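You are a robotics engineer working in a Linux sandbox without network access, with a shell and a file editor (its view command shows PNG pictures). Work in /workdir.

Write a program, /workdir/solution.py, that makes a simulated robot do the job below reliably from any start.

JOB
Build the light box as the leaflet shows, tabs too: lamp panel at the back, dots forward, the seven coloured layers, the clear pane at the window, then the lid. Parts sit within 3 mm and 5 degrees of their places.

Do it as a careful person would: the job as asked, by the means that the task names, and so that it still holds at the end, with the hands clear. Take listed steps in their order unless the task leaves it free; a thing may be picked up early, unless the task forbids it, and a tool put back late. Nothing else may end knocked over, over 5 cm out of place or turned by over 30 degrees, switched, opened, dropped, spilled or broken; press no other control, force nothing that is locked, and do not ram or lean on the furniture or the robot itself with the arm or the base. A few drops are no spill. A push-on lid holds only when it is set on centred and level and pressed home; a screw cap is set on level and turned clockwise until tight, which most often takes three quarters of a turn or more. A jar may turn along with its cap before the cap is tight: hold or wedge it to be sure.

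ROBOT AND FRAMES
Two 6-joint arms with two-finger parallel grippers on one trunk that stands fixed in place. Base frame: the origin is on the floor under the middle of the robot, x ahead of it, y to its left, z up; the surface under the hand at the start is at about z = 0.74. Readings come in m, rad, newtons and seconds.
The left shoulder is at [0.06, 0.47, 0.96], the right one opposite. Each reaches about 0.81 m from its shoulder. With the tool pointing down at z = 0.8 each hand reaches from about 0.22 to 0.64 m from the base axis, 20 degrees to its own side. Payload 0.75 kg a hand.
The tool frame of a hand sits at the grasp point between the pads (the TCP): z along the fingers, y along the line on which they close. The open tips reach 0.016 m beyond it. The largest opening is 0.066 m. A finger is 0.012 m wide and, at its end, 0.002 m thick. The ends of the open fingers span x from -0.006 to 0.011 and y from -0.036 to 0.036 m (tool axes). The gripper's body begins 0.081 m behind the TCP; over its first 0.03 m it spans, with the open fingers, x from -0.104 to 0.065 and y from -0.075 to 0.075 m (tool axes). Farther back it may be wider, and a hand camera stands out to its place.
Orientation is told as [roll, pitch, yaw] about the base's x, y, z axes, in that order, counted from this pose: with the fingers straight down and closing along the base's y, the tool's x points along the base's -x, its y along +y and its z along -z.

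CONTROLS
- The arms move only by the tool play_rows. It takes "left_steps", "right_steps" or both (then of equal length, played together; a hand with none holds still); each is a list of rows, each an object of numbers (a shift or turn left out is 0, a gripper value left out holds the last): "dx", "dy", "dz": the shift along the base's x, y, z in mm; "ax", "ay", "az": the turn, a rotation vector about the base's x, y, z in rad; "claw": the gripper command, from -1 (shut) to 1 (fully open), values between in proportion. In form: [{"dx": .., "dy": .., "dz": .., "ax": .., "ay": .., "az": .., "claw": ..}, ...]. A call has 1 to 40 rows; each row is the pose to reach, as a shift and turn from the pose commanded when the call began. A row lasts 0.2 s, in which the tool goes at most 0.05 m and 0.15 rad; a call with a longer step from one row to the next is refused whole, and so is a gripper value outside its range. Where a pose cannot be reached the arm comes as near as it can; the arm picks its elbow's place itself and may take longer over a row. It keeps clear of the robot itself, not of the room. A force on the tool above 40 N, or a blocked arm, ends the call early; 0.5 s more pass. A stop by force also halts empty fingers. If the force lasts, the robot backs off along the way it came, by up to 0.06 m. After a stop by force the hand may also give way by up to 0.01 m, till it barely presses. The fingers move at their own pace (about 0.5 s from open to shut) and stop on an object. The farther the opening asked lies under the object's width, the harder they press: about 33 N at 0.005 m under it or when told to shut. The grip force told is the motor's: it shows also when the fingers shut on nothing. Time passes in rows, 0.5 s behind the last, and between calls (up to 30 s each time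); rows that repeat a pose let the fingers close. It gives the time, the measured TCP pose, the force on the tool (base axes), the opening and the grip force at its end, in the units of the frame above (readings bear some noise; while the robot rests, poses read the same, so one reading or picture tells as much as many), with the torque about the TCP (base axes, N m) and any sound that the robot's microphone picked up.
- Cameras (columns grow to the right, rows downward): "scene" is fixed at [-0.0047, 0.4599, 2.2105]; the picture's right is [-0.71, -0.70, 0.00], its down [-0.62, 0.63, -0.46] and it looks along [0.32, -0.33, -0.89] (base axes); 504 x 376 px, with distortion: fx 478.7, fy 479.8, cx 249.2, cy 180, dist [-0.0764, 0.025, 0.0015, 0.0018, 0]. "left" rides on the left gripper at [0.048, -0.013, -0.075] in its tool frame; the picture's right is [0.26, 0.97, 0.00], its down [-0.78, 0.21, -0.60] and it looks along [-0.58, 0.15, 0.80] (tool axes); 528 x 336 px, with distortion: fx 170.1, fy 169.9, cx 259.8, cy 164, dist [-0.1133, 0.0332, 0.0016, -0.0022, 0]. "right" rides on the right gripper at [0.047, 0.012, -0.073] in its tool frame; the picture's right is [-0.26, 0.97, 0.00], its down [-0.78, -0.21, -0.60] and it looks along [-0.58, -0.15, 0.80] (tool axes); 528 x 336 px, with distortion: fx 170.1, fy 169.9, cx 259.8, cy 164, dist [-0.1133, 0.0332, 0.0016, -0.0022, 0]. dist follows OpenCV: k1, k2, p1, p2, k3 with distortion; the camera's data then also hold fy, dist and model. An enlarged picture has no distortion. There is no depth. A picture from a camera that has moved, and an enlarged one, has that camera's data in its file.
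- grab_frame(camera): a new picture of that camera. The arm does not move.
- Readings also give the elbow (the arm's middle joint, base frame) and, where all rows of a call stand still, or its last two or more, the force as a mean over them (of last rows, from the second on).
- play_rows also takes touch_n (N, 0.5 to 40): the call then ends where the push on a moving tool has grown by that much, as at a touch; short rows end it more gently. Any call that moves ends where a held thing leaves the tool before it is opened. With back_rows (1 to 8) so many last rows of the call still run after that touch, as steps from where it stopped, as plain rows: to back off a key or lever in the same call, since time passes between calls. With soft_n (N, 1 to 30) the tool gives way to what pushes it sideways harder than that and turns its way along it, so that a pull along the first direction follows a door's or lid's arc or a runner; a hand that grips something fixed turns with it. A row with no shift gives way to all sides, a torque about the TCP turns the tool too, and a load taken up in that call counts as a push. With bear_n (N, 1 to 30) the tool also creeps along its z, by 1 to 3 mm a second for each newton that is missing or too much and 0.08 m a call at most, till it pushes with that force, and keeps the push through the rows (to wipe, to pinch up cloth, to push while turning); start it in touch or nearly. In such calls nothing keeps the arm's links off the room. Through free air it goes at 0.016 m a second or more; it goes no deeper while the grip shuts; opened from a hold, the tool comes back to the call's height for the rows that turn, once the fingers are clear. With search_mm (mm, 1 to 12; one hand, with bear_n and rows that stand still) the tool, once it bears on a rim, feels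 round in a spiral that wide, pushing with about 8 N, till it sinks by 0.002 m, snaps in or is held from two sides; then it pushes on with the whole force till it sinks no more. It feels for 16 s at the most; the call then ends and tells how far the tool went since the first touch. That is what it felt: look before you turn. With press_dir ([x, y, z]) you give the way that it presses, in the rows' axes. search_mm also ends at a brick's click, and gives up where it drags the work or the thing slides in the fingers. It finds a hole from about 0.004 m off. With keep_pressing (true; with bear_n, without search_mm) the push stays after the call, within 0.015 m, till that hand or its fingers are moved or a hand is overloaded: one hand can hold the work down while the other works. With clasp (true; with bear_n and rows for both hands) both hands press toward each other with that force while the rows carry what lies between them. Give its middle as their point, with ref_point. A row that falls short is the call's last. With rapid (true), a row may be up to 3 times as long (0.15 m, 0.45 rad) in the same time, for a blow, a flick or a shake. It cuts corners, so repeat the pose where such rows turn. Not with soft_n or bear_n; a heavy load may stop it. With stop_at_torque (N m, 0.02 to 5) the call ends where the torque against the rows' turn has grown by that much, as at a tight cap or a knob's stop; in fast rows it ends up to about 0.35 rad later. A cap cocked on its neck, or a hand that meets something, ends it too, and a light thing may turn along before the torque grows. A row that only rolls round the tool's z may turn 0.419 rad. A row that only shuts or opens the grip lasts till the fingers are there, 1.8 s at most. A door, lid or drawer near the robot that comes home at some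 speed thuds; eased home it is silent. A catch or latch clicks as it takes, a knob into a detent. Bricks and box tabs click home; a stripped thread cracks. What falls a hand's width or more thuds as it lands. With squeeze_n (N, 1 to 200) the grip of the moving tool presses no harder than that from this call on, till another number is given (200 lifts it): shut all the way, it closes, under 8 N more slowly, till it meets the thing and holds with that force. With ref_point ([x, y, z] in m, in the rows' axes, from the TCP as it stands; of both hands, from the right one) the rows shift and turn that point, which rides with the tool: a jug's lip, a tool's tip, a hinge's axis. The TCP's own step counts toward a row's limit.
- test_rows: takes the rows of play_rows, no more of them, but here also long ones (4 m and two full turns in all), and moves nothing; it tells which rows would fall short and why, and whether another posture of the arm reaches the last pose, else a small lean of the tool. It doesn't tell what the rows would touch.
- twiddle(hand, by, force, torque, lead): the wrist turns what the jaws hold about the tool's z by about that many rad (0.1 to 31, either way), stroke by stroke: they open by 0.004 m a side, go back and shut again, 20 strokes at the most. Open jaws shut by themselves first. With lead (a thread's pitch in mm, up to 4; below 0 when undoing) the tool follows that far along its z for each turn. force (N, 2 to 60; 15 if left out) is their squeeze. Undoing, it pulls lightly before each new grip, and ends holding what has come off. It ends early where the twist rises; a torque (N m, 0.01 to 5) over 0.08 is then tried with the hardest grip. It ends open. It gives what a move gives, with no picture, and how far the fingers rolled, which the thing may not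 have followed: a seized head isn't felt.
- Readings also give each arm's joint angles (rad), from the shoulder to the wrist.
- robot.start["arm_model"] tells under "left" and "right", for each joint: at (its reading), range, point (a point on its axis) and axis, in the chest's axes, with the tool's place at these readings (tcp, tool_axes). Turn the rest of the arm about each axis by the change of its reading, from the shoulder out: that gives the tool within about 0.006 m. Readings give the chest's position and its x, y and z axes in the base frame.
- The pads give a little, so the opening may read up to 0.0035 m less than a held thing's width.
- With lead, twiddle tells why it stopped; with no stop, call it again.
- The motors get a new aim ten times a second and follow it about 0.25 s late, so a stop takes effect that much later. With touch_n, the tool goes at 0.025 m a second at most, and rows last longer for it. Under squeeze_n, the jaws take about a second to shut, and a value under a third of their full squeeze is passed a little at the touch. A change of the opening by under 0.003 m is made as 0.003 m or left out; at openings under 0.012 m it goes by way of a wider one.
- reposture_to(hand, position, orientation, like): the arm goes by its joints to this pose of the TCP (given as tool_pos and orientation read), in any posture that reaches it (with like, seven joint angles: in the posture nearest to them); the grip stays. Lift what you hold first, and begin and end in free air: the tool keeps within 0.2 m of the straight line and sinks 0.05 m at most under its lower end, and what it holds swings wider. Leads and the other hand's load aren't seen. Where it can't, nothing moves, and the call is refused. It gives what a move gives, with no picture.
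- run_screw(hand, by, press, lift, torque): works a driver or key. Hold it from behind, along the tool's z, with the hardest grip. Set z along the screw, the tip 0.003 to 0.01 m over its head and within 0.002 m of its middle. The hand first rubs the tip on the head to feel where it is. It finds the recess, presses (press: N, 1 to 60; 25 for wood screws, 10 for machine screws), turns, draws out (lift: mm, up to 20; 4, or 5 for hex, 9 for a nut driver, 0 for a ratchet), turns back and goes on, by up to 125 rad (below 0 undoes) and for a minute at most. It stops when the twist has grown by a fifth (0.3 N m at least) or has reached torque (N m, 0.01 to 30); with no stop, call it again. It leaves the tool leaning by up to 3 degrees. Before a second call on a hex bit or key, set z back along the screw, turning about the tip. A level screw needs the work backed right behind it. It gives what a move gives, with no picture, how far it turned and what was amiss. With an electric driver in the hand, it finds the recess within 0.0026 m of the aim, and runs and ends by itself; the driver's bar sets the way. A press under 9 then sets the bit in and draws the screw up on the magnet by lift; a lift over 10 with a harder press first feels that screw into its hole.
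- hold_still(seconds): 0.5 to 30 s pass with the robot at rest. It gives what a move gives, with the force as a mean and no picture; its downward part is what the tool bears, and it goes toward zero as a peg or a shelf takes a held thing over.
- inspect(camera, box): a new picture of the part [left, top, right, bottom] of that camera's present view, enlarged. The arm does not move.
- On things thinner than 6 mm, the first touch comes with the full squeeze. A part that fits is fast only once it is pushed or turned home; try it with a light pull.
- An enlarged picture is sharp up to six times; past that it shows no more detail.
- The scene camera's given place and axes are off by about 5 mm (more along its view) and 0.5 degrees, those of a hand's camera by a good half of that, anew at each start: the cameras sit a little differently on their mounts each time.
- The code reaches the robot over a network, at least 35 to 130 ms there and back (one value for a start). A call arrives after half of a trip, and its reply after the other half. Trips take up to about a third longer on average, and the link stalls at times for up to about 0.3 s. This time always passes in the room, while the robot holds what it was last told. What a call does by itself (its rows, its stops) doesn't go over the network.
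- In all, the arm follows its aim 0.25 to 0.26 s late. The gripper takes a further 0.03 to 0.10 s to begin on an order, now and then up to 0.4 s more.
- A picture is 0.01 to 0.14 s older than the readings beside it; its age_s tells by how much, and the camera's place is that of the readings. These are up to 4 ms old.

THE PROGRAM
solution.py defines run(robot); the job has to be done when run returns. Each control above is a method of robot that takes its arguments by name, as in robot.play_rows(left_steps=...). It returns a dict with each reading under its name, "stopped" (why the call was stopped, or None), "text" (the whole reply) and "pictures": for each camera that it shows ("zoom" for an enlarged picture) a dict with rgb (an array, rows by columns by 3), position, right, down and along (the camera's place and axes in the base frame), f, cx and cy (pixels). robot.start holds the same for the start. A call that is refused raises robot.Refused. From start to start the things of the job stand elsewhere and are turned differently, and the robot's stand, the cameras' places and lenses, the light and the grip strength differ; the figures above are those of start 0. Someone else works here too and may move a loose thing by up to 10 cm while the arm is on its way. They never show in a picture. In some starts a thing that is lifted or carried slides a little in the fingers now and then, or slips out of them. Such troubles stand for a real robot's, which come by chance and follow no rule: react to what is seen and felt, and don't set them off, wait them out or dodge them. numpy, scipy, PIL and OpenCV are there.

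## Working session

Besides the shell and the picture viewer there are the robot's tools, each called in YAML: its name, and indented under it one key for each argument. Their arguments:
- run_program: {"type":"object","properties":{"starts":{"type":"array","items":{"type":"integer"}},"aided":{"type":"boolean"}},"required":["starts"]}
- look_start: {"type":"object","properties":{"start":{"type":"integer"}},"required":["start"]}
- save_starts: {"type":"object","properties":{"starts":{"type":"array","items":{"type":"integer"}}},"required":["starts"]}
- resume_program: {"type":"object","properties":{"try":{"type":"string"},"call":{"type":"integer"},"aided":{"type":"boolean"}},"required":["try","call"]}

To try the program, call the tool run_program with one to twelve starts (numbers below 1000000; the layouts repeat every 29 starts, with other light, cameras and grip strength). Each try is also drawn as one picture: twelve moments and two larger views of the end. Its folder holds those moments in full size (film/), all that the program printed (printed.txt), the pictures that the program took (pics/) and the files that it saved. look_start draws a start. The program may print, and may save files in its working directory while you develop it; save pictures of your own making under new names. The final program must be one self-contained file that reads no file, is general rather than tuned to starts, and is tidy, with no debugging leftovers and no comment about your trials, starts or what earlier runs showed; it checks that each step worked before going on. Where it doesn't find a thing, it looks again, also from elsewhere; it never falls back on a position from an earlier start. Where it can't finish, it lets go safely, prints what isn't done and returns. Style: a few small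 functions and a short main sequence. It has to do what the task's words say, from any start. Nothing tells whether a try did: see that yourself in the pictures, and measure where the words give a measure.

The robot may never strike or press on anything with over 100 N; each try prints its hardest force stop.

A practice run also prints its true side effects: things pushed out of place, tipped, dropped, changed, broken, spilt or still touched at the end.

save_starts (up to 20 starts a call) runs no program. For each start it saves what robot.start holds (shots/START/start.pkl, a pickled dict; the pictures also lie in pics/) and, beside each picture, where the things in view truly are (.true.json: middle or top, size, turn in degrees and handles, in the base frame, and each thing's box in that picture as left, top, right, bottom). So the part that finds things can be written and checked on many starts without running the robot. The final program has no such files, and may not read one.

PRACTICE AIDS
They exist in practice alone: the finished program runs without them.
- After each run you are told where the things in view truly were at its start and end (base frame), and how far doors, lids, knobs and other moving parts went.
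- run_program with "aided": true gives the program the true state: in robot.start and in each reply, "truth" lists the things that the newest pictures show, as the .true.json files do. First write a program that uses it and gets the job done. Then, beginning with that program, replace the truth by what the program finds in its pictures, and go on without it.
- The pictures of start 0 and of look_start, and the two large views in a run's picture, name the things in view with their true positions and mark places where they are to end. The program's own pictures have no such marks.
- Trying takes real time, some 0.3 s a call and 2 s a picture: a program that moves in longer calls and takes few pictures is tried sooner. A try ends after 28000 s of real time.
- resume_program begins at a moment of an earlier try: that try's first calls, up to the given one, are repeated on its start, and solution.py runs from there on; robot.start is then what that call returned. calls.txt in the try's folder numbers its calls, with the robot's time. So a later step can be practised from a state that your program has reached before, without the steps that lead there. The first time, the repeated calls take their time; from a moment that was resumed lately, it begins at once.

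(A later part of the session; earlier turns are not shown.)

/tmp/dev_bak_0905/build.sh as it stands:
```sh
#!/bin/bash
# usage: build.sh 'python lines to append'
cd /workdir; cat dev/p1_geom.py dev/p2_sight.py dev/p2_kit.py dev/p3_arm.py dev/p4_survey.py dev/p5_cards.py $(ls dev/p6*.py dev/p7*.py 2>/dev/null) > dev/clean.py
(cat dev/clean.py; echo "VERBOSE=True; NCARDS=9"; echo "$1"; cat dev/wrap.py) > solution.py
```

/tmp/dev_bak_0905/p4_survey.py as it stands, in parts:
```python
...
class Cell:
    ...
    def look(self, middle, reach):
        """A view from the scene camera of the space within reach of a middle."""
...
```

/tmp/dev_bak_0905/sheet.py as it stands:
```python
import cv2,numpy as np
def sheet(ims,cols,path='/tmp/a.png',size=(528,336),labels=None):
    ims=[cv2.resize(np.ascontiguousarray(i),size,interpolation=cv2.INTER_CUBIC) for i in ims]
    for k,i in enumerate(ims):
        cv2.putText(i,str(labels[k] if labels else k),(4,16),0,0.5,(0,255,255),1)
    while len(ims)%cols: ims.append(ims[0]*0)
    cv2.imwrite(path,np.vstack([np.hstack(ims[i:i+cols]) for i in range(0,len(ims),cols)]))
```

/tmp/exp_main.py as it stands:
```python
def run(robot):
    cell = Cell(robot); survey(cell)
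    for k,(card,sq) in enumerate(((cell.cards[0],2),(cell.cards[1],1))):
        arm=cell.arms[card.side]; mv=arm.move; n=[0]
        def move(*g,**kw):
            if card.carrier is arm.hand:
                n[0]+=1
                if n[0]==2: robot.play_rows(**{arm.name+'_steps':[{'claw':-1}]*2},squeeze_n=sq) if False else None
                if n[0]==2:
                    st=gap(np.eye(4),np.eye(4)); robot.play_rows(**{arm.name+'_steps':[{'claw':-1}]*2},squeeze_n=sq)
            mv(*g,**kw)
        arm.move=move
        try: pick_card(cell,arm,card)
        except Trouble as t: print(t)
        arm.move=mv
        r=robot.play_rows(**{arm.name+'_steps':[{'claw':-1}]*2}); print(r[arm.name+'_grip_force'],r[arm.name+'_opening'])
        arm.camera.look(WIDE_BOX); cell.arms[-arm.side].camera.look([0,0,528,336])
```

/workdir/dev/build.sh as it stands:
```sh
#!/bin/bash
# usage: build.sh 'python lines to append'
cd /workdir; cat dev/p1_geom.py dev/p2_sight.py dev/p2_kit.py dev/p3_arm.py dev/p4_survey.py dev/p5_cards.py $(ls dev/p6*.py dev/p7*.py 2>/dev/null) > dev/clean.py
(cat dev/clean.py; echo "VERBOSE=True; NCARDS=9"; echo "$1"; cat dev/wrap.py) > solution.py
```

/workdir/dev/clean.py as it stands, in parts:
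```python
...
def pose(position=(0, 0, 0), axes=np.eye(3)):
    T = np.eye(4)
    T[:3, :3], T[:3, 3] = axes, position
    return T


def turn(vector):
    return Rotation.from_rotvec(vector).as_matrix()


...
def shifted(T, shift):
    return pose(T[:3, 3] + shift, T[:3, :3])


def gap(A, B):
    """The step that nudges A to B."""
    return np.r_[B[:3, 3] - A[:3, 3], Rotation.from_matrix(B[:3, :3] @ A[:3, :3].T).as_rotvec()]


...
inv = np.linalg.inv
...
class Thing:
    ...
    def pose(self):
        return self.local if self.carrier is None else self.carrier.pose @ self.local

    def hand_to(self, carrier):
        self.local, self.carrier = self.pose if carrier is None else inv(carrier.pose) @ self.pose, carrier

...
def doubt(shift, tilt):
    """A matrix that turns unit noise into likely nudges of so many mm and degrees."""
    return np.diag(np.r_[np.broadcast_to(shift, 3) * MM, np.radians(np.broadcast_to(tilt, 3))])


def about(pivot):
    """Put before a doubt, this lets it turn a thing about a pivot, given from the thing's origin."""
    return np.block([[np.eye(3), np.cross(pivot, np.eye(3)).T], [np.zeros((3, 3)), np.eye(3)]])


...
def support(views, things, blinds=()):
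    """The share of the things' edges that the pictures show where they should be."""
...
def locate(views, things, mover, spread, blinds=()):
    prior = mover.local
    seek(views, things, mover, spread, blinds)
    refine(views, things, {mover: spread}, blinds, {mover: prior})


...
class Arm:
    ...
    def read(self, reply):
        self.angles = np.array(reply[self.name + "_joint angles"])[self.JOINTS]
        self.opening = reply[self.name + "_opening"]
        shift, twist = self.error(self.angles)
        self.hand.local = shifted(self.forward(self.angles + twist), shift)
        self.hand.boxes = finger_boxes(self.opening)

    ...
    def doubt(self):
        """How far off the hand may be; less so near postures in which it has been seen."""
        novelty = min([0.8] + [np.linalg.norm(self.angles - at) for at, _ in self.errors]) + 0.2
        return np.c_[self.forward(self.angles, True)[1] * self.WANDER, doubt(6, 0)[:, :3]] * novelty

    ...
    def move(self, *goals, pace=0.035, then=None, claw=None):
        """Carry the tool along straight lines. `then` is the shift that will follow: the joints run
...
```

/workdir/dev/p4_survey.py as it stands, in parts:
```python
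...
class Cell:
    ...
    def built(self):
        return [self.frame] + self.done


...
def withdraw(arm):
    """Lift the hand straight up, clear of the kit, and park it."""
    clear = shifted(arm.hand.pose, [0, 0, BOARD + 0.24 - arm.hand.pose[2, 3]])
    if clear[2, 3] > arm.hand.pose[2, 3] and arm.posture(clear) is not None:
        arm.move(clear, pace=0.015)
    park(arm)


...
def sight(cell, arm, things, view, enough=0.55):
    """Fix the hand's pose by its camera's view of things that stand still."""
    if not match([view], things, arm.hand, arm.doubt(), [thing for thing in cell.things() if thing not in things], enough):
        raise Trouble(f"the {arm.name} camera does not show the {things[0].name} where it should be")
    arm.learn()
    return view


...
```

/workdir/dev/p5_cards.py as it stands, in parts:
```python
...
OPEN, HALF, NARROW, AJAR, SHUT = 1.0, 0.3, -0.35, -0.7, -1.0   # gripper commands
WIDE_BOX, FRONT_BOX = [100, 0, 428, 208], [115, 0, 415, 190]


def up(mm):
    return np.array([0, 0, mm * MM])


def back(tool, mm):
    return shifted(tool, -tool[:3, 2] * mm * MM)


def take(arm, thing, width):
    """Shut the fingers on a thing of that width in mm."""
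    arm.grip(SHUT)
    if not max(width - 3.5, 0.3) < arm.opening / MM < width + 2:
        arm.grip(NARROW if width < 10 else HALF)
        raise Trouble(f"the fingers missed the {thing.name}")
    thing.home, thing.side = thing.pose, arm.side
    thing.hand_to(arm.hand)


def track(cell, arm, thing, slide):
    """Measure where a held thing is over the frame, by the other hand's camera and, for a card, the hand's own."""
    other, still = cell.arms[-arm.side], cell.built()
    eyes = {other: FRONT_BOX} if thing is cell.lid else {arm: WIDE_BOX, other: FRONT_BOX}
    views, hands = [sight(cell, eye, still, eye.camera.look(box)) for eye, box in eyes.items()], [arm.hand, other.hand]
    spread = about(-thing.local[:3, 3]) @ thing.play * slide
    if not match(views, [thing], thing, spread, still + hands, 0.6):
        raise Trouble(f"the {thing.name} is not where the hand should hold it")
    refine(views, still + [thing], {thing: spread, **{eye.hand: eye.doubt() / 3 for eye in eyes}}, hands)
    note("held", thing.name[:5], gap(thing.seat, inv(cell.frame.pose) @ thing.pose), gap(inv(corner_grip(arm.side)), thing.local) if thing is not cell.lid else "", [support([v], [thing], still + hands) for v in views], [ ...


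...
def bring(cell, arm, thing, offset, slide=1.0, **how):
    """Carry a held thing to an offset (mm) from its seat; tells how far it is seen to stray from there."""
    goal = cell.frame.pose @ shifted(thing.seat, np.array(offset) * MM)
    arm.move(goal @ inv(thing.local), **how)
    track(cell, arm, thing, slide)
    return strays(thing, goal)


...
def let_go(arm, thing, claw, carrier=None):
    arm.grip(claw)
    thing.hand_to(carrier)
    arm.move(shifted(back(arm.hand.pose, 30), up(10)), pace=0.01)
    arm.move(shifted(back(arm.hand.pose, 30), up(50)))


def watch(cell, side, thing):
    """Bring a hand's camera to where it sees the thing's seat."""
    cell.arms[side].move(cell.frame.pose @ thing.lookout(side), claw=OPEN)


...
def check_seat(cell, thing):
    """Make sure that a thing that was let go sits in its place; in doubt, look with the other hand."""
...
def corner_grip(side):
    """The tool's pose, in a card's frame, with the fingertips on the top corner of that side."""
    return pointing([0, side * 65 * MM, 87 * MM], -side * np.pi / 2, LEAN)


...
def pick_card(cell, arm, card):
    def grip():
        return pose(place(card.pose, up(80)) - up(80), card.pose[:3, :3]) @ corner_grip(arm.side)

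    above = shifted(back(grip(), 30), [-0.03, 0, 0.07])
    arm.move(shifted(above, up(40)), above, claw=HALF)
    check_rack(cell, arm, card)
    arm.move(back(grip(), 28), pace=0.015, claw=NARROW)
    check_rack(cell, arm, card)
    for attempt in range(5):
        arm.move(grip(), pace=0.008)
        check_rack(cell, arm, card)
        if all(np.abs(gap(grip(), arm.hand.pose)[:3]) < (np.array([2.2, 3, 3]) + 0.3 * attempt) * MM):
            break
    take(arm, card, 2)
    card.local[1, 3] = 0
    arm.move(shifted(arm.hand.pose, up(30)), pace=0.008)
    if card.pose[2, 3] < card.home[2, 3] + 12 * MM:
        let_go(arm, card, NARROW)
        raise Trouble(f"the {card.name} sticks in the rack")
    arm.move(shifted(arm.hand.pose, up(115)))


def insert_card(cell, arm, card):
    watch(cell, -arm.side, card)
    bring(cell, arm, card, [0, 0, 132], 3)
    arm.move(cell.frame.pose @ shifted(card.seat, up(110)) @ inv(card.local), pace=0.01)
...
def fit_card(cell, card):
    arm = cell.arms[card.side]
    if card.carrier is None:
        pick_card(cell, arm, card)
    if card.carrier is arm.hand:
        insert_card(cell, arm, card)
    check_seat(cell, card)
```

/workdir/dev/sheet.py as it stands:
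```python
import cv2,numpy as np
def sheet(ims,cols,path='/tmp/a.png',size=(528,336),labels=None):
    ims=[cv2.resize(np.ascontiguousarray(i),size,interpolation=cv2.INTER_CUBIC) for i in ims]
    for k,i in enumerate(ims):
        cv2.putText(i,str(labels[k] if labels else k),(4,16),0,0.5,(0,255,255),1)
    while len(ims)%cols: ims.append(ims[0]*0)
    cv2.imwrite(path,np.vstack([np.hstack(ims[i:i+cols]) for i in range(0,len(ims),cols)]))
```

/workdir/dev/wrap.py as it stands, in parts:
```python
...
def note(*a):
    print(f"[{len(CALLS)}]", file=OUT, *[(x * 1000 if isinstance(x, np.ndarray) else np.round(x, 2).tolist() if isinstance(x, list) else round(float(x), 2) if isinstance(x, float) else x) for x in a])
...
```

```bash
cd /workdir/dev && ./build.sh "VERBOSE=False; NCARDS=9
$(cat /tmp/exp_main.py)" && cd .. && python -c "import solution; print('ok')"; cat dev/pics.py dev/truth.py dev/replay.py dev/sumry.py; ls /workdir /workdir/* | head -80
```

```text
ok
"""pics.py RUN call[:x0,y0,x1,y1] ... -> /tmp/a.png"""
import sys,glob,cv2,numpy as np,os,pickle; sys.path.insert(0,'/workdir/dev')
from sheet import sheet
d=glob.glob(f'/workdir/runs/{sys.argv[1]}*')[0]
st,C=pickle.load(open(d+'/log.pkl','rb'))
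files=sorted((f for f in glob.glob(d+'/pics/*.png') if '/000_' not in f),key=lambda f:int(os.path.basename(f).split('_')[0]))
at={}
for i,c in enumerate(C):
    for p in c[2]['pictures']: at[i+1]=files.pop(0)
ims=[]
for a in sys.argv[2:]:
    n,*box=a.split(':'); im=cv2.imread(at[int(n)])
    if box: x0,y0,x1,y1=map(int,box[0].split(',')); im=im[y0:y1,x0:x1]
    ims.append(np.uint8(255*(im/255.)**.7))
n=len(ims); sheet(ims,2 if n<5 else 3,size=(760,482) if n<5 else (600,381),labels=sys.argv[2:])
import sys,glob,pickle
d=glob.glob(f'/workdir/runs/{sys.argv[1]}*')[0]
st,C=pickle.load(open(d+'/log.pkl','rb')); last={}
for i,r in enumerate([st]+[c[2] for c in C]):
    out=[]
    for t in r.get('truth') or []:
        if 'centre' not in t or 'tilt' not in t: continue
        v=(t['centre'],t['yaw'],t['tilt']); n=t['name'].split(); n=n[-1] if n[-1] in('lid','frame','pane','board') else n[1] if n[1]=='lamp' else n[0]
        if n in last and last[n]!=v and (len(sys.argv)<3 or n in sys.argv[2:]): out.append(f"{n} {[round(1000*x) for x in v[0]]} {v[1]} {v[2]}")
        last[n]=v
    if out: print(i,'; '.join(out))
"""replay.py RUN [calls to draw...]: runs /workdir/solution.py on the logged replies"""
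import sys,pickle,glob,cv2,os,importlib.util,numpy as np
sys.path.insert(0,'/workdir/dev')
from dbg import ov; from sheet import sheet
class End(BaseException): pass
def load(path):
    sp=importlib.util.spec_from_file_location('S',path); S=importlib.util.module_from_spec(sp); sp.loader.exec_module(S); return S
class Replay:
    replay=True
    class Refused(Exception): pass
    def __init__(s,d,last=1e9):
        s.d=d; s.start,s.calls=pickle.load(open(d+'/log.pkl','rb')); s.i=0; s.last=last
        s.files=sorted((f for f in glob.glob(d+'/pics/*.png') if '/000_' not in f),key=lambda f:int(os.path.basename(f).split('_')[0]))
    def __getattr__(s,name):
        def call(**k):
            if s.i>=min(len(s.calls),s.last): raise End
            n,kk,r=s.calls[s.i]; s.i+=1
            if n!=name: print('diverged at',s.i,n,name); raise End
            r=dict(r); r['pictures']={c:dict(p,rgb=cv2.imread(s.files.pop(0))[:,:,::-1]) for c,p in r['pictures'].items()}
            return r
        return call
if __name__=='__main__':
    d=glob.glob(f'/workdir/runs/{sys.argv[1]}*')[0]; want=[int(a) for a in sys.argv[2:]]
    S=load(d+'/solution.py' if os.environ.get('OLD') else '/workdir/solution.py'); ims={}; R=Replay(d,max(want) if want else 1e9)
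    if want and not os.environ.get('V'): S.note=lambda *a:None; S.VERBOSE=False
    def hook(views,things,mover,blinds):
        for j,v in enumerate(views):
            if not hasattr(v,'n'): v.n=len(S.CALLS)-(len(views)-1-j)
            if v.n in want:
                v.all=getattr(v,'all',[])+[t for t in things if t not in getattr(v,'all',[])]
                ims[v.n]=ov(v,v.all,blinds)
    S.HOOK=hook
    try: S.run(R)
    except End: pass
    if ims: sheet(list(ims.values()),2 if len(ims)<5 else 3,size=(800,508) if len(ims)<5 else (640,406),labels=list(ims))
"""sumry.py RUNPREFIX: per run, troubles and final true state relative to the frame"""
import sys,glob,pickle,numpy as np,re,os
for d in sorted(glob.glob(f'/workdir/runs/{sys.argv[1]}*')):
    if not os.path.exists(d+'/notes.txt'): continue
    N=open(d+'/notes.txt').read().splitlines()
    print(os.path.basename(d),'held',sum('held' in l for l in N),'seated',sum('seated True' in l for l in N),'caught',[int(l[1:l.index(']')]) for l in N if 'CAUGHT' in l],'poor',[int(l[1:l.index(']')]) for l in N if 'poor' in l][:12])
    for l in N:
        if 'TROUBLE' in l or 'refound' in l: print('    ',l[:130])
/workdir/solution.py

/workdir:
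dev
pics
runs
shots
solution.py
start0

/workdir/dev:
base.py
bias.py
build.sh
clean.py
collect.py
dbg.py
dims.py
fing.py
geo.py
joints.py
kin.py
mock.py
old_solution.py
p1_geom.py
p2_kit.py
p2_sight.py
p3_arm.py
p4_survey.py
p5_cards.py
p6_lid.py
p7_main.py
pics.py
replay.py
sheet.py
slides.py
sumry.py
truth.py
vis0.py
wrap.py

/workdir/pics:

/workdir/runs:
002_start1
003_start10
004_start10
005_start1
006_start1
007_start0
007_start11
007_start12
007_start13
007_start16
007_start2
007_start3
007_start6
008_start0
008_start12
008_start13
008_start18
008_start6
009_start0
010_start0
011_start0
012_start0
013_start1
014_start1
015_start0
015_start1
015_start5
016_start0
016_start3
017_start10
017_start12
017_start13
017_start2
017_start3
017_start7
018_start12
```

run_program:
  starts: [30]
  aided: true

```text
start 30: the program ran to its end; ended at 54 s after 45 calls; force stops 0; side effects: scene pink is still touched; scene lamp is still touched; picture: runs/024_start30/film.png
truly, at the start (base frame, m): clear pane middle [0.432, -0.175, 0.801], turned -90.0 degrees; purple landscape layer middle [0.492, 0.235, 0.801], turned -90.0 degrees; blue landscape layer middle [0.465, -0.175, 0.801], turned -90.0 degrees; teal landscape layer middle [0.452, 0.235, 0.801], turned -90.0 degrees; green landscape layer middle [0.502, -0.175, 0.801], turned -90.0 degrees; yellow landscape layer middle [0.572, 0.235, 0.801], turned -90.0 degrees; orange landscape layer middle [0.532, 0.235, 0.801], turned -90.0 degrees; pink landscape layer middle [0.537, -0.175, 0.801], turned -90.0 degrees; white lamp panel middle [0.612, 0.235, 0.801], turned -90.0 degrees; wooden light box lid middle [0.635, -0.175, 0.776], turned -90.0 degrees; white light box frame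 middle [0.495, 0.03, 0.794], turned -90.0 degrees; slate project board middle [0.565, 0.03, 0.755], turned -90.0 degrees
truly, at the end (base frame, m): clear pane middle [0.428, -0.175, 0.801], turned -90.0 degrees; purple landscape layer middle [0.488, 0.235, 0.801], turned -90.0 degrees; blue landscape layer middle [0.466, -0.175, 0.801], turned -90.0 degrees; teal landscape layer middle [0.447, 0.235, 0.801], turned -90.0 degrees; green landscape layer middle [0.499, -0.175, 0.801], turned -90.0 degrees; yellow landscape layer middle [0.57, 0.235, 0.801], turned -90.0 degrees; orange landscape layer middle [0.53, 0.235, 0.801], turned -90.0 degrees; pink landscape layer middle [0.542, -0.172, 0.947], turned -90.0 degrees; white lamp panel middle [0.615, 0.234, 0.952], turned -89.0 degrees; wooden light box lid middle [0.635, -0.175, 0.776], turned -90.0 degrees; white light box frame middle [0.495, 0.03, 0.794], turned -90.0 degrees; light box leaflet middle [0.872, 0.143, 0.873], turned -91.0 degrees; slate project board middle [0.565, 0.03, 0.755], turned -90.0 degrees
32.9 0.0008
3.5 0.0018
cpu 8 t 54.1 calls 45 pics 20
```

```bash
cd /workdir/dev && python truth.py 024_start30 lamp pink; cat ../runs/024_start30/notes.txt; python pics.py 024_start30 31 32 44 45 && ls -la /tmp/a.png; python truth.py 022_start59 yellow; grep -n -i "yello\|TROUBLE" ../runs/022_start59/notes.txt | head -30
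```

```text
24 lamp [613, 235, 801] -90.0 4
25 lamp [614, 233, 830] -89.0 2
26 lamp [614, 233, 831] -89.0 2
27 lamp [615, 234, 946] -89.0 2
28 lamp [615, 234, 947] -89.0 2
31 lamp [615, 234, 948] -89.0 2
32 lamp [615, 234, 949] -89.0 2
35 lamp [615, 234, 950] -89.0 2
39 pink [539, -175, 802] -90.0 4; lamp [615, 234, 951] -89.0 2
40 pink [540, -176, 830] -90.0 3
41 pink [541, -176, 833] -90.0 3
42 pink [541, -172, 946] -90.0 3; lamp [615, 234, 952] -89.0 2
43 pink [542, -172, 947] -90.0 3
[8] find frame 1.11/0.88 0.87/0.29 0.93/0.26
[8]   at [496.4  24.6 750.9  -3.8  -1.6   6.4]
[9] frame scene [498.5  28.4 748.   -0.   -0.    4.9] 0.92
[15] find clear pane 0.94/0.92 0.63/0.44 0.65/0.20
[15]   at [ 434.1 -177.5  748.    -0.2   35.2    3.5]
[15] find purple layer 0.98/0.88 0.37/0.41 0.36/0.41
[15]   at [492.6 234.1 748.    0.3  30.    4.3]
[15] find blue layer 0.95/1.00 0.50/0.36 0.38/0.33
[15]   at [ 468.9 -177.7  748.1   -0.4    5.2    5.3]
[15] find teal layer 0.98/0.85 0.62/0.85 0.41/0.27
[15]   at [452.1 233.9 748.1   0.5  36.4   5.2]
[15] find green layer 0.98/0.99 0.60/0.79 0.41/0.14
[15]   at [ 505.6 -177.5  748.1   -0.    19.6    5.8]
[15] find yellow layer 0.95/0.80 0.43/0.61 0.40/0.26
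[15]   at [574.2 234.4 748.   -0.3  13.2  11.4]
[15] find orange layer 0.90/0.93 0.59/0.44 0.67/0.27
[15]   at [534.5 234.3 748.    0.7   3.9   1. ]
[15] find pink layer 0.98/0.90 0.56/0.68 0.63/0.32
[15]   at [ 542.2 -177.4  748.1    0.1   -3.9   -0.5]
[15] find lamp panel 0.83/0.89 0.29/0.88 0.00/0.00
[15]   at [612.4 234.6 748.    0.6   6.2  -9.6]
[15] rack [450.7 233.7 748.    0.   -0.    2.3] 0.73 [0.88, 0.93, 0.95, 0.84, 0.92]
[15] rack [ 432.7 -177.8  748.    -0.    -0.     4.8] 0.76 [0.97, 1.0, 1.0, 0.93]
[17] rack [-27.9  29.2  87.1  -8.6 -16.9  17.9] 0.82 0.79
[19] rack [ 1.8 19.  17.8  1.6 -1.4 -4.6] 0.8 0.74
[21] rack [ 1.4 -0.  -3.9 -2.6  0.9 -0.1] 0.82 0.71
[23] rack [ 3.4  0.2  0.2  0.5  0.7 -2.7] 0.81 0.65
[32] rack [-34.5 -26.7  84.6  -9.6  10.1  13.4] 0.85 0.87
[34] rack [  3.5 -18.9  19.5  -4.8   5.4   8.4] 0.75 0.79
[36] rack [ 0.4 -0.2 -2.  -3.9  0.5  2.1] 0.78 0.83
[38] rack [ 4.5 -1.   0.9  1.2  3.6 -3.4] 0.77 0.83
21 yellow [570, 235, 801] -90.0 0
119 yellow [571, 235, 801] -90.0 1
120 yellow [571, 236, 830] -90.0 1
121 yellow [571, 261, 896] -90.0 41
122 yellow [571, 261, 897] -90.0 41
123 yellow [516, 99, 907] -52.0 78
126 yellow [222, 481, 921] 45.0 79
127 yellow [222, 481, 920] 44.0 79
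128 yellow [221, 481, 920] 43.0 79
129 yellow [221, 481, 920] 42.0 79
133 yellow [353, 291, 1009] 4.0 76
135 yellow [354, 291, 1010] 4.0 76
136 yellow [354, 291, 1010] 3.0 76
138 yellow [354, 290, 1010] 3.0 76
139 yellow [354, 290, 1010] 2.0 76
140 yellow [495, 101, 906] -136.0 69
141 yellow [495, 101, 906] -137.0 69
142 yellow [227, 482, 916] 37.0 72
143 yellow [227, 482, 915] 37.0 72
145 yellow [227, 483, 915] 37.0 72
147 yellow [365, 189, 1003] -3.0 68
150 yellow [351, 182, 1013] -10.0 68
156 yellow [351, 182, 1014] -10.0 68
157 yellow [481, 102, 900] -148.0 67
159 yellow [483, 103, 903] -150.0 71
160 yellow [475, 152, 797] 169.0 26
10:[14] find yellow layer 0.92/0.81 0.45/0.72 0.30/0.74
62:[125]   poor yellow layer 1 [  7.6  11.2  -9.7 -76.7  29.1  14.8] 0.47
63:[125]   poor yellow layer 1 [  8.2  11.1 -10.4 -90.1  25.1  18.8] 0.49
64:[125]   poor yellow layer 2.5 [  8.7  11.1 -11.2 -89.3  27.3  28.1] 0.46
65:[125]   poor yellow layer 2.5 [  8.2  11.1 -10.5 -96.7  24.9  25.1] 0.48
66:[125]   poor yellow layer 6 [   8.8   16.1   -9.  -149.5  -26.5   48.8] 0.43
67:[125]   poor yellow layer 6 [   8.6   16.1   -9.1 -149.   -27.6   45.7] 0.44
68:[125] TROUBLE the yellow layer is not where the hand should hold it
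91:[141] TROUBLE the left camera does not show the frame where it should be
113:[158] TROUBLE the left camera does not show the frame where it should be
115:[160] TROUBLE the left arm was stopped: stopped in row 1 (left hand): the held thing left the tool; the commanded pose is now the measured one
119:[176] find yellow layer 0.37/0.37 0.39/0.34 0.32/0.27
121:[176] TROUBLE the yellow layer is not to be seen
125:[191] find yellow layer 0.57/0.34 0.45/0.31 0.43/0.30
127:[191] TROUBLE the yellow layer is not to be seen
131:[205] find yellow layer 0.53/0.39 0.36/0.29 0.36/0.25
133:[205] TROUBLE the yellow layer is not to be seen
137:[219] find yellow layer 0.38/0.33 0.35/0.23 0.32/0.23
139:[219] TROUBLE the yellow layer is not to be seen
143:[234] find yellow layer 0.59/0.38 0.43/0.39 0.47/0.31
145:[234] TROUBLE the yellow layer is not to be seen
149:[248] find yellow layer 0.52/0.36 0.36/0.28 0.36/0.20
151:[248] TROUBLE the yellow layer is not to be seenTraceback (most recent call last):
  File "/workdir/dev/pics.py", line 12, in <module>
    n,*box=a.split(':'); im=cv2.imread(at[int(n)])
                                       ~~^^^^^^^^
KeyError: 31
```

```bash
cd /workdir/dev && cp -r /workdir/dev /tmp/dev_bak_1015 && python - <<'E'
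import re
s=open('p5_cards.py').read()
s=s.replace('''WIDE_BOX, FRONT_BOX = [100, 0, 428, 208], [115, 0, 415, 190]
''','''WIDE_BOX, FRONT_BOX, TALL_BOX = [100, 0, 428, 208], [115, 0, 415, 190], [75, 0, 455, 242]
''')
s=s.replace('''    thing.home, thing.side = thing.pose, arm.side
    thing.hand_to(arm.hand)
''','''    thing.home, thing.side = thing.home if thing.carrier else thing.pose, arm.side
    thing.hand_to(arm.hand)
''')
s=s.replace('''    """Measure where a held thing is over the frame, by the other hand's camera and, for a card, the hand's own."""
    other, still = cell.arms[-arm.side], cell.built()
    eyes = {other: FRONT_BOX} if thing is cell.lid else {arm: WIDE_BOX, other: FRONT_BOX}
''','''    """Measure where a held thing is, by the other hand's camera and, if it sees the frame, by the hand's own."""
    other, still = cell.arms[-arm.side], cell.built()
    eyes = {other: FRONT_BOX} if thing is cell.lid or swung(thing, 0.3) else {arm: WIDE_BOX, other: FRONT_BOX}
''')
s=s.replace('''    arm.move(shifted(arm.hand.pose, up(115)))


def insert_card(cell, arm, card):
    watch(cell, -arm.side, card)
''','''    arm.move(shifted(arm.hand.pose, up(148)))


def swung(card, limit):
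    """Whether a held card has turned in the fingers by more than the limit, rad."""
    return abs(gap(inv(corner_grip(card.side)), card.local)[4]) > limit


def check_grip(cell, arm, card):
    """Show the card to the other hand's camera, so high over the frame that it is clear even if it has swung down."""
    other, taken, blinds, fits = cell.arms[-arm.side], card.local, [arm.hand for arm in cell.arms.values()], []
    watch(cell, other.side, card)
    arm.move(cell.frame.pose @ shifted(card.seat, up(175)) @ corner_grip(arm.side))
    view = sight(cell, other, cell.built(), other.camera.look(TALL_BOX))
    for angle in np.arange(0, 1.4, 0.15):
        card.local = pose(up(min(25 * angle, 12)), turn([0, angle, 0])) @ inv(corner_grip(arm.side))
        locate([view], [card], card, about(-card.local[:3, 3]) @ doubt([5, 4, 6], [2, 5, 2]), blinds)
        fits.append((support([view], [card], blinds), card.local))
    _, card.local = max(fits, key=lambda fit: fit[0])
    note("grip", card.name[:5], gap(inv(corner_grip(card.side)), card.local), [fit[0] for fit in fits])
    if not swung(card, 0.22):
        card.local = taken


def hand_over(cell, arm, card):
    """Pass a card to the other hand, which takes it afresh by its free corner."""
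    other = cell.arms[-arm.side]
    bring(cell, arm, card, [0, 0, 140], 5, pace=0.015)
    other.move(back(card.pose @ corner_grip(other.side), 90), claw=NARROW)
    for short in (40, 25, 0, 0):
        other.move(back(card.pose @ corner_grip(other.side), short), pace=0.01)
        track(cell, arm, card, 2)
    take(other, card, 2)
    let_go(arm, card, NARROW, other.hand)


def insert_card(cell, arm, card):
    watch(cell, -arm.side, card)
''')
s=s.replace('''    arm = cell.arms[card.side]
    if card.carrier is None:
        pick_card(cell, arm, card)
    if card.carrier is arm.hand:
        insert_card(cell, arm, card)
    check_seat(cell, card)''','''    if card.carrier is None:
        pick_card(cell, cell.arms[card.side], card)
    if card.carrier is not cell.frame:
        check_grip(cell, cell.arms[card.side], card)
        if swung(card, 0.22):
            hand_over(cell, cell.arms[card.side], card)
        insert_card(cell, cell.arms[card.side], card)
    check_seat(cell, card)''')
open('p5_cards.py','w').write(s)
s=open('p4_survey.py').read()
s=s.replace("BOARD + 0.24 - arm.hand","BOARD + 0.26 - arm.hand")
open('p4_survey.py','w').write(s)
E
./build.sh 'VERBOSE=False; NCARDS=9' && cd .. && python -c "import solution; print('ok')"
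```

```text
ok
```

run_program:
  starts: [59,32,60,33]
  aided: true

```text
start 59: the program ran to its end; ended at 486 s after 344 calls; force stops 0; side effects: none; picture: runs/025_start59/film.png
truly, at the start (base frame, m): clear pane middle [0.432, -0.175, 0.801], turned -90.0 degrees; purple landscape layer middle [0.492, 0.235, 0.801], turned -90.0 degrees; blue landscape layer middle [0.465, -0.175, 0.801], turned -90.0 degrees; teal landscape layer middle [0.452, 0.235, 0.801], turned -90.0 degrees; green landscape layer middle [0.502, -0.175, 0.801], turned -90.0 degrees; yellow landscape layer middle [0.572, 0.235, 0.801], turned -90.0 degrees; orange landscape layer middle [0.532, 0.235, 0.801], turned -90.0 degrees; pink landscape layer middle [0.537, -0.175, 0.801], turned -90.0 degrees; white lamp panel middle [0.612, 0.235, 0.801], turned -90.0 degrees; wooden light box lid middle [0.635, -0.175, 0.776], turned -90.0 degrees; white light box frame middle [0.495, 0.03, 0.794], turned -90.0 degrees; teal box right lid wing middle [0.501, 1.005, 0.741], turned to 0.0 degrees (shut 90.0, open 0.0); teal box lid flap middle [0.6, 0.914, 0.741], turned to 0.0 degrees (shut 90.0, open 0.0)
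truly, at the end (base frame, m): clear pane middle [0.451, 0.03, 0.809], turned -90.0 degrees; purple landscape layer middle [0.462, 0.03, 0.809], turned -90.0 degrees; teal landscape layer middle [0.484, 0.03, 0.809], turned -90.0 degrees; orange landscape layer middle [0.516, 0.03, 0.809], turned -90.0 degrees; wooden light box lid middle [0.496, 0.029, 0.861], turned -90.0 degrees
truly, parts that move: teal box right lid wing turns from 90 (shut) to 0 (open) degrees: 0 at the start, 0 to 0 on the way, 0 at the end; teal box lid flap turns from 90 (shut) to 0 (open) degrees: 0 at the start, 0 to 0 on the way, 0 at the end
The light box is built.
cpu 54 t 486.4 calls 344 pics 137

start 32: the program ran to its end; ended at 512 s after 361 calls; force stops 0; side effects: none; picture: runs/025_start32/film.png
truly, at the start (base frame, m): clear pane middle [0.432, -0.175, 0.801], turned -90.0 degrees; purple landscape layer middle [0.492, 0.235, 0.801], turned -90.0 degrees; blue landscape layer middle [0.465, -0.175, 0.801], turned -90.0 degrees; teal landscape layer middle [0.452, 0.235, 0.801], turned -90.0 degrees; green landscape layer middle [0.502, -0.175, 0.801], turned -90.0 degrees; yellow landscape layer middle [0.572, 0.235, 0.801], turned -90.0 degrees; orange landscape layer middle [0.532, 0.235, 0.801], turned -90.0 degrees; pink landscape layer middle [0.537, -0.175, 0.801], turned -90.0 degrees; white lamp panel middle [0.612, 0.235, 0.801], turned -90.0 degrees; wooden light box lid middle [0.668, -0.072, 0.776], turned -18.0 degrees; white light box frame middle [0.495, 0.03, 0.794], turned -90.0 degrees; slate project board middle [0.565, 0.03, 0.755], turned -90.0 degrees
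truly, at the end (base frame, m): clear pane middle [0.451, 0.03, 0.809], turned -90.0 degrees; purple landscape layer middle [0.462, 0.03, 0.809], turned -90.0 degrees; blue landscape layer middle [0.473, 0.03, 0.809], turned -90.0 degrees; teal landscape layer middle [0.484, 0.03, 0.809], turned -90.0 degrees; green landscape layer middle [0.494, 0.03, 0.809], turned -90.0 degrees; yellow landscape layer middle [0.506, 0.03, 0.809], turned -90.0 degrees; orange landscape layer middle [0.517, 0.03, 0.809], turned -90.0 degrees; pink landscape layer middle [0.528, 0.03, 0.809], turned -90.0 degrees; white lamp panel middle [0.539, 0.03, 0.809], turned -90.0 degrees; wooden light box lid middle [0.495, 0.03, 0.861], turned 90.0 degrees
The light box is built.
cpu 52 t 512.0 calls 361 pics 141

start 60: the program ran to its end; ended at 222 s after 157 calls; force stops 0; side effects: none; picture: runs/025_start60/film.png
truly, at the start (base frame, m): clear pane middle [0.432, -0.275, 0.801], turned -90.0 degrees; purple landscape layer middle [0.492, 0.135, 0.801], turned -90.0 degrees; blue landscape layer middle [0.465, -0.275, 0.801], turned -90.0 degrees; teal landscape layer middle [0.452, 0.135, 0.801], turned -90.0 degrees; green landscape layer middle [0.502, -0.275, 0.801], turned -90.0 degrees; yellow landscape layer middle [0.572, 0.135, 0.801], turned -90.0 degrees; orange landscape layer middle [0.532, 0.135, 0.801], turned -90.0 degrees; pink landscape layer middle [0.537, -0.275, 0.801], turned -90.0 degrees; wooden light box lid middle [0.662, -0.195, 0.776], turned -99.0 degrees; teal box lid flap middle [0.6, 0.814, 0.741], turned to 0.0 degrees (shut 90.0, open 0.0); teal box right lid wing middle [0.501, 0.905, 0.741], turned to 0.0 degrees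 (shut 90.0, open 0.0); white light box frame middle [0.495, -0.07, 0.794], turned -90.0 degrees; teal box lid middle [0.6, 0.908, 0.741], turned to 0.0 degrees (shut 90.0, open 0.0)
truly, at the end (base frame, m): clear pane middle [0.43, -0.275, 0.801], turned -90.0 degrees; purple landscape layer middle [0.492, 0.135, 0.801], turned -90.0 degrees; blue landscape layer middle [0.465, -0.275, 0.801], turned -90.0 degrees; teal landscape layer middle [0.45, 0.135, 0.801], turned -90.0 degrees; green landscape layer middle [0.5, -0.275, 0.801], turned -90.0 degrees; yellow landscape layer middle [0.569, 0.135, 0.801], turned -90.0 degrees; orange landscape layer middle [0.53, 0.135, 0.801], turned -90.0 degrees; pink landscape layer middle [0.535, -0.275, 0.801], turned -90.0 degrees; white lamp panel middle [0.68, 0.143, 0.749], turned -87.0 degrees; wooden light box lid middle [0.662, -0.195, 0.776], turned -99.0 degrees
truly, parts that move: teal box lid flap turns from 90 (shut) to 0 (open) degrees: 0 at the start, 0 to 0 on the way, 0 at the end; teal box right lid wing turns from 90 (shut) to 0 (open) degrees: 0 at the start, 0 to 0 on the way, 0 at the end; teal box lid turns from 90 (shut) to 0 (open) degrees: 0 at the start, 0 to 0 on the way, 0 at the end
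Trouble: the left arm cannot reach [ 0.5 -0.   1. ]
Trouble: the left arm cannot reach [ 0.5 -0.   1. ]
Trouble: the purple layer is not to be seen
Trouble: the yellow layer is not to be seen
Trouble: the left arm cannot reach [ 0.5 -0.   1. ]
Trouble: the purple layer is not to be seen
Trouble: the yellow layer is not to be seen
Trouble: the left arm cannot reach [ 0.5 -0.   1. ]
Trouble: the purple layer is not to be seen
Trouble: the yellow layer is not to be seen
Not in place: lamp panel, pink layer, orange layer, yellow layer, green layer, teal layer, blue layer, purple layer, clear pane, lid
cpu 37 t 221.7 calls 157 pics 76

start 33: the program ran to its end; ended at 578 s after 405 calls; force stops 0; side effects: none; picture: runs/025_start33/film.png
truly, at the start (base frame, m): clear pane middle [0.432, -0.175, 0.801], turned -90.0 degrees; purple landscape layer middle [0.492, 0.235, 0.801], turned -90.0 degrees; blue landscape layer middle [0.465, -0.175, 0.801], turned -90.0 degrees; teal landscape layer middle [0.452, 0.235, 0.801], turned -90.0 degrees; green landscape layer middle [0.502, -0.175, 0.801], turned -90.0 degrees; yellow landscape layer middle [0.572, 0.235, 0.801], turned -90.0 degrees; orange landscape layer middle [0.532, 0.235, 0.801], turned -90.0 degrees; pink landscape layer middle [0.537, -0.175, 0.801], turned -90.0 degrees; white lamp panel middle [0.612, 0.235, 0.801], turned -90.0 degrees; wooden light box lid middle [0.672, -0.085, 0.776], turned -175.0 degrees; white light box frame middle [0.495, 0.03, 0.794], turned -90.0 degrees; slate project board middle [0.565, 0.03, 0.755], turned -90.0 degrees; teal box lid flap middle [0.6, 0.914, 0.741], turned to 0.0 degrees (shut 90.0, open 0.0)
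truly, at the end (base frame, m): clear pane middle [0.447, 0.03, 0.809], turned -89.0 degrees; purple landscape layer middle [0.457, 0.03, 0.809], turned -89.0 degrees; teal landscape layer middle [0.48, 0.03, 0.809], turned -89.0 degrees; orange landscape layer middle [0.513, 0.031, 0.809], turned -89.0 degrees; wooden light box lid middle [0.49, 0.032, 0.861], turned 91.0 degrees
truly, parts that move: teal box lid flap turns from 90 (shut) to 0 (open) degrees: 0 at the start, 0 to 0 on the way, 0 at the end
The light box is built.
cpu 59 t 578.2 calls 405 pics 166
```

```bash
cd /workdir/dev && python sumry.py 025; grep -h "grip" ../runs/025_start59/notes.txt ../runs/025_start32/notes.txt | cut -c1-170; python truth.py 025_start60 | head -20; head -40 ../runs/025_start60/notes.txt | cut -c1-170; python truth.py 025_start33 frame board; python truth.py 025_start59 yellow
```

```text
025_start32 held 37 seated 10 caught [348] poor [272]
025_start33 held 58 seated 10 caught [378, 382, 388, 392] poor []
025_start59 held 38 seated 10 caught [] poor [50, 50, 50, 50, 50, 50, 150, 150, 150, 150, 150, 150]
025_start60 held 0 seated 0 caught [] poor [57, 96, 135]
     [29] TROUBLE the left arm cannot reach [ 0.5 -0.   1. ]
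     [44] TROUBLE the left arm cannot reach [ 0.5 -0.   1. ]
     [58] TROUBLE the purple layer is not to be seen
     [70] TROUBLE the yellow layer is not to be seen
     [83] TROUBLE the left arm cannot reach [ 0.5 -0.   1. ]
     [97] TROUBLE the purple layer is not to be seen
     [109] TROUBLE the yellow layer is not to be seen
     [122] TROUBLE the left arm cannot reach [ 0.5 -0.   1. ]
     [136] TROUBLE the purple layer is not to be seen
     [148] TROUBLE the yellow layer is not to be seen
[26] grip lamp  [-0.4 -4.  -1.  15.1 -3.1 -0.6] [0.84, 0.84, 0.85, 0.34, 0.3, 0.28, 0.28, 0.33, 0.42, 0.47]
[58] grip pink  [ -3.2   4.5   0.3 -10.  -17.2  -0.7] [0.96, 0.96, 0.95, 0.23, 0.25, 0.31, 0.19, 0.28, 0.21, 0.25]
[89] grip orang [-1.1 -0.1  2.1  2.2  0.2 -6.2] [0.99, 0.99, 0.99, 0.32, 0.27, 0.33, 0.32, 0.31, 0.45, 0.36]
[123] grip yello [ 6.  -1.1 -2.5  9.9 49.7 -3.3] [0.96, 0.96, 0.96, 0.33, 0.23, 0.42, 0.39, 0.33, 0.37, 0.35]
[158] grip green [ -0.6  -0.   -0.8  -0.2 -14.1   5.5] [0.98, 0.98, 0.98, 0.31, 0.32, 0.32, 0.3, 0.25, 0.25, 0.17]
[192] grip teal  [  0.9  -1.3   0.3   2.   -1.2 -10.5] [1.0, 1.0, 1.0, 0.37, 0.3, 0.31, 0.31, 0.28, 0.45, 0.48]
[221] grip blue  [ 4.  -0.3 -2.5 -2.  37.3  4.8] [1.0, 1.0, 1.0, 0.36, 0.36, 0.3, 0.38, 0.25, 0.23, 0.22]
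[252] grip purpl [ 1.3 -1.4  1.4  7.5 -0.6 -6.1] [1.0, 1.0, 1.0, 0.33, 0.32, 0.3, 0.42, 0.37, 0.38, 0.34]
[283] grip clear [ -0.6   4.5  -1.1 -22.3   2.8  15.7] [0.87, 0.91, 0.63, 0.42, 0.36, 0.29, 0.34, 0.32, 0.33, 0.3]
[30] grip lamp  [ 0.3  0.3 -3.1  2.  -1.6 -2.2] [0.98, 0.98, 0.98, 0.45, 0.33, 0.42, 0.46, 0.3, 0.33, 0.36]
[59] grip pink  [ -3.7  -0.6  -2.4   2.  -17.4  -4.9] [0.99, 0.99, 0.99, 0.3, 0.27, 0.27, 0.28, 0.33, 0.42, 0.45]
[90] grip orang [-2.1 -0.1  1.4  1.  -4.  -0.9] [1.0, 1.0, 1.0, 0.35, 0.32, 0.27, 0.48, 0.44, 0.41, 0.23]
[125] grip yello [-0.3 -0.8 -3.   5.1 -3.6  0. ] [0.98, 0.99, 1.0, 0.36, 0.38, 0.4, 0.38, 0.37, 0.46, 0.48]
[157] grip green [-0.  -0.9 -2.5 -1.1 -5.  -0.3] [0.98, 0.98, 0.99, 0.39, 0.46, 0.39, 0.45, 0.29, 0.38, 0.5]
[186] grip teal  [ 0.6 -0.2 -1.4  1.7 -6.5 -4.9] [0.99, 0.99, 0.99, 0.48, 0.34, 0.34, 0.3, 0.38, 0.53, 0.37]
[215] grip blue  [ 4.2 -0.7 -3.2  0.1 46.3  0.1] [0.99, 0.99, 0.99, 0.54, 0.52, 0.38, 0.35, 0.43, 0.34, 0.53]
[249] grip purpl [ -1.5   0.4   1.    3.  -10.8  -0.9] [1.0, 1.0, 0.41, 0.44, 0.44, 0.51, 0.43, 0.43, 0.3, 0.4]
[280] grip clear [-2.4 -4.3 -0.  10.8 -5.6 -4.7] [0.94, 0.94, 0.44, 0.49, 0.5, 0.43, 0.37, 0.42, 0.48, 0.49]
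26 teal [450, 135, 801] -90.0 0; green [500, -275, 801] -90.0 0; yellow [570, 135, 801] -90.0 0; orange [530, 135, 801] -90.0 0; pink [535, -275, 801] -90.0 0; lamp [613, 135, 801] -90.0 3
27 pane [430, -275, 801] -90.0 0; lamp [613, 135, 827] -90.0 3
28 lamp [615, 137, 972] -89.0 3
30 lamp [615, 136, 972] -89.0 3
31 lamp [280, 499, 956] 30.0 31
32 lamp [279, 499, 955] 30.0 31
33 lamp [279, 500, 955] 30.0 31
40 lamp [396, 226, 1030] -10.0 33
51 lamp [403, 133, 1022] -9.0 34
55 lamp [398, 132, 1041] -10.0 31
56 lamp [398, 132, 1041] -10.0 30
63 lamp [269, 492, 940] 27.0 34
67 lamp [397, 159, 1022] -9.0 35
68 lamp [397, 158, 1023] -9.0 35
75 lamp [277, 493, 939] 29.0 36
79 lamp [395, 229, 1025] -9.0 35
80 lamp [395, 229, 1026] -10.0 35
90 lamp [397, 129, 1018] -9.0 35
94 lamp [398, 133, 1038] -10.0 33
102 lamp [268, 493, 940] 27.0 37
[8] find frame 1.09/0.73 0.92/0.38 0.95/0.26
[8]   at [482.1 -71.2 747.3  -2.9   2.4  -3.9]
[9] frame scene [484.4 -71.3 748.   -0.   -0.   -5.1] 0.65
[15] find clear pane 0.97/0.83 0.66/0.46 0.69/0.30
[15]   at [ 418.  -276.8  748.1   -0.8   35.    -6.6]
[15] find purple layer 0.98/0.87 0.37/0.48 0.35/0.32
[15]   at [483.3 134.6 748.1  -0.1   3.5  -5.8]
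[15] find blue layer 0.92/1.00 0.46/0.39 0.44/0.36
[15]   at [ 452.9 -277.   748.    -0.3    4.1   -5.5]
[15] find teal layer 0.97/0.92 0.64/0.53 0.35/0.48
[15]   at [440.1 134.9 748.1   0.5  37.6  -5.5]
[15] find green layer 0.97/1.00 0.56/0.72 0.42/0.14
[15]   at [ 489.2 -277.3  748.1   -0.8   22.7   -6.8]
[15] find yellow layer 0.95/0.86 0.49/0.73 0.37/0.37
[15]   at [562.8 134.1 748.1   0.   11.2  -4.8]
[15] find orange layer 0.90/1.00 0.56/0.77 0.60/0.25
[15]   at [522.3 134.4 748.1  -0.3  14.5  -5. ]
[15] find pink layer 0.97/0.97 0.67/0.72 0.31/0.81
[15]   at [ 525.1 -277.5  748.1   -0.5   11.3   -2.9]
[15] find lamp panel 0.72/0.95 0.31/0.88 0.29/0.84
[15]   at [603.4 133.9 748.2  -0.2   3.9  -4. ]
[15] rack [438.8 134.9 748.    0.   -0.   -3.8] 0.76 [0.98, 1.0, 1.0, 0.92, 0.95]
[15] rack [ 416.5 -276.7  748.     0.    -0.    -4.5] 0.89 [0.97, 1.0, 1.0, 0.83]
[17] rack [-24.2  29.9  86.1 -29.2 -29.1  34.2] 0.88 0.86
[19] rack [ 3.1 18.9 17.5  3.8 -1.4 -5.4] 0.9 0.96
[21] rack [  4.5  -2.5   4.2  -5.1 -14.3   6.6] 0.9 0.89
[23] rack [ 1.8  3.5 -2.5  5.  11.3  2.4] 0.89 0.88
[25] rack [ 0.8 -2.2 -1.3 -4.9 -1.  -8. ] 0.9 0.89
[29] TROUBLE the left arm cannot reach [ 0.5 -0.   1. ]
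[36] find frame 0.94/0.63 0.97/0.28 0.89/0.24
[36]   at [484.8 -71.8 748.3  -1.1  -1.3  -6.5]
[37] frame scene [484.3 -71.7 748.   -0.   -0.   -5.2] 0.55
[43] find clear pane 0.96/0.83 0.69/0.33 0.69/0.26
[43]   at [ 418.  -276.8  748.1    0.5    1.9   -5.5]
[43] find purple layer 0.98/0.90 0.40/0.42 0.36/0.43
[43]   at [483.7 134.2 748.1  -1.4  -7.2  -5.5]
[43] find blue layer 0.94/0.97 0.46/0.90 0.45/0.76
[43]   at [ 452.9 -277.2  748.    -0.2    3.6   -4.1]
[43] find teal layer 0.98/0.85 0.56/0.34 0.47/0.26
[43]   at [439.7 134.4 748.1  -0.3   3.7  -6. ]
254 frame [491, 31, 794] -89.0 0; board [561, 32, 755] -89.0 0
54 yellow [570, 235, 801] -90.0 0
118 yellow [570, 235, 802] -90.0 0
119 yellow [572, 237, 830] -90.0 0
120 yellow [573, 237, 979] -90.0 1
121 yellow [573, 237, 980] -90.0 1
122 yellow [502, 29, 978] -91.0 3
125 yellow [508, 37, 937] -90.0 3
128 yellow [505, 30, 918] -90.0 0
129 yellow [507, 33, 901] -90.0 1
130 yellow [507, 33, 900] -90.0 1
132 yellow [507, 30, 906] -90.0 0
135 yellow [507, 31, 903] -90.0 0
138 yellow [505, 30, 885] -90.0 0
141 yellow [505, 30, 831] -90.0 0
142 yellow [505, 30, 809] -90.0 0
```

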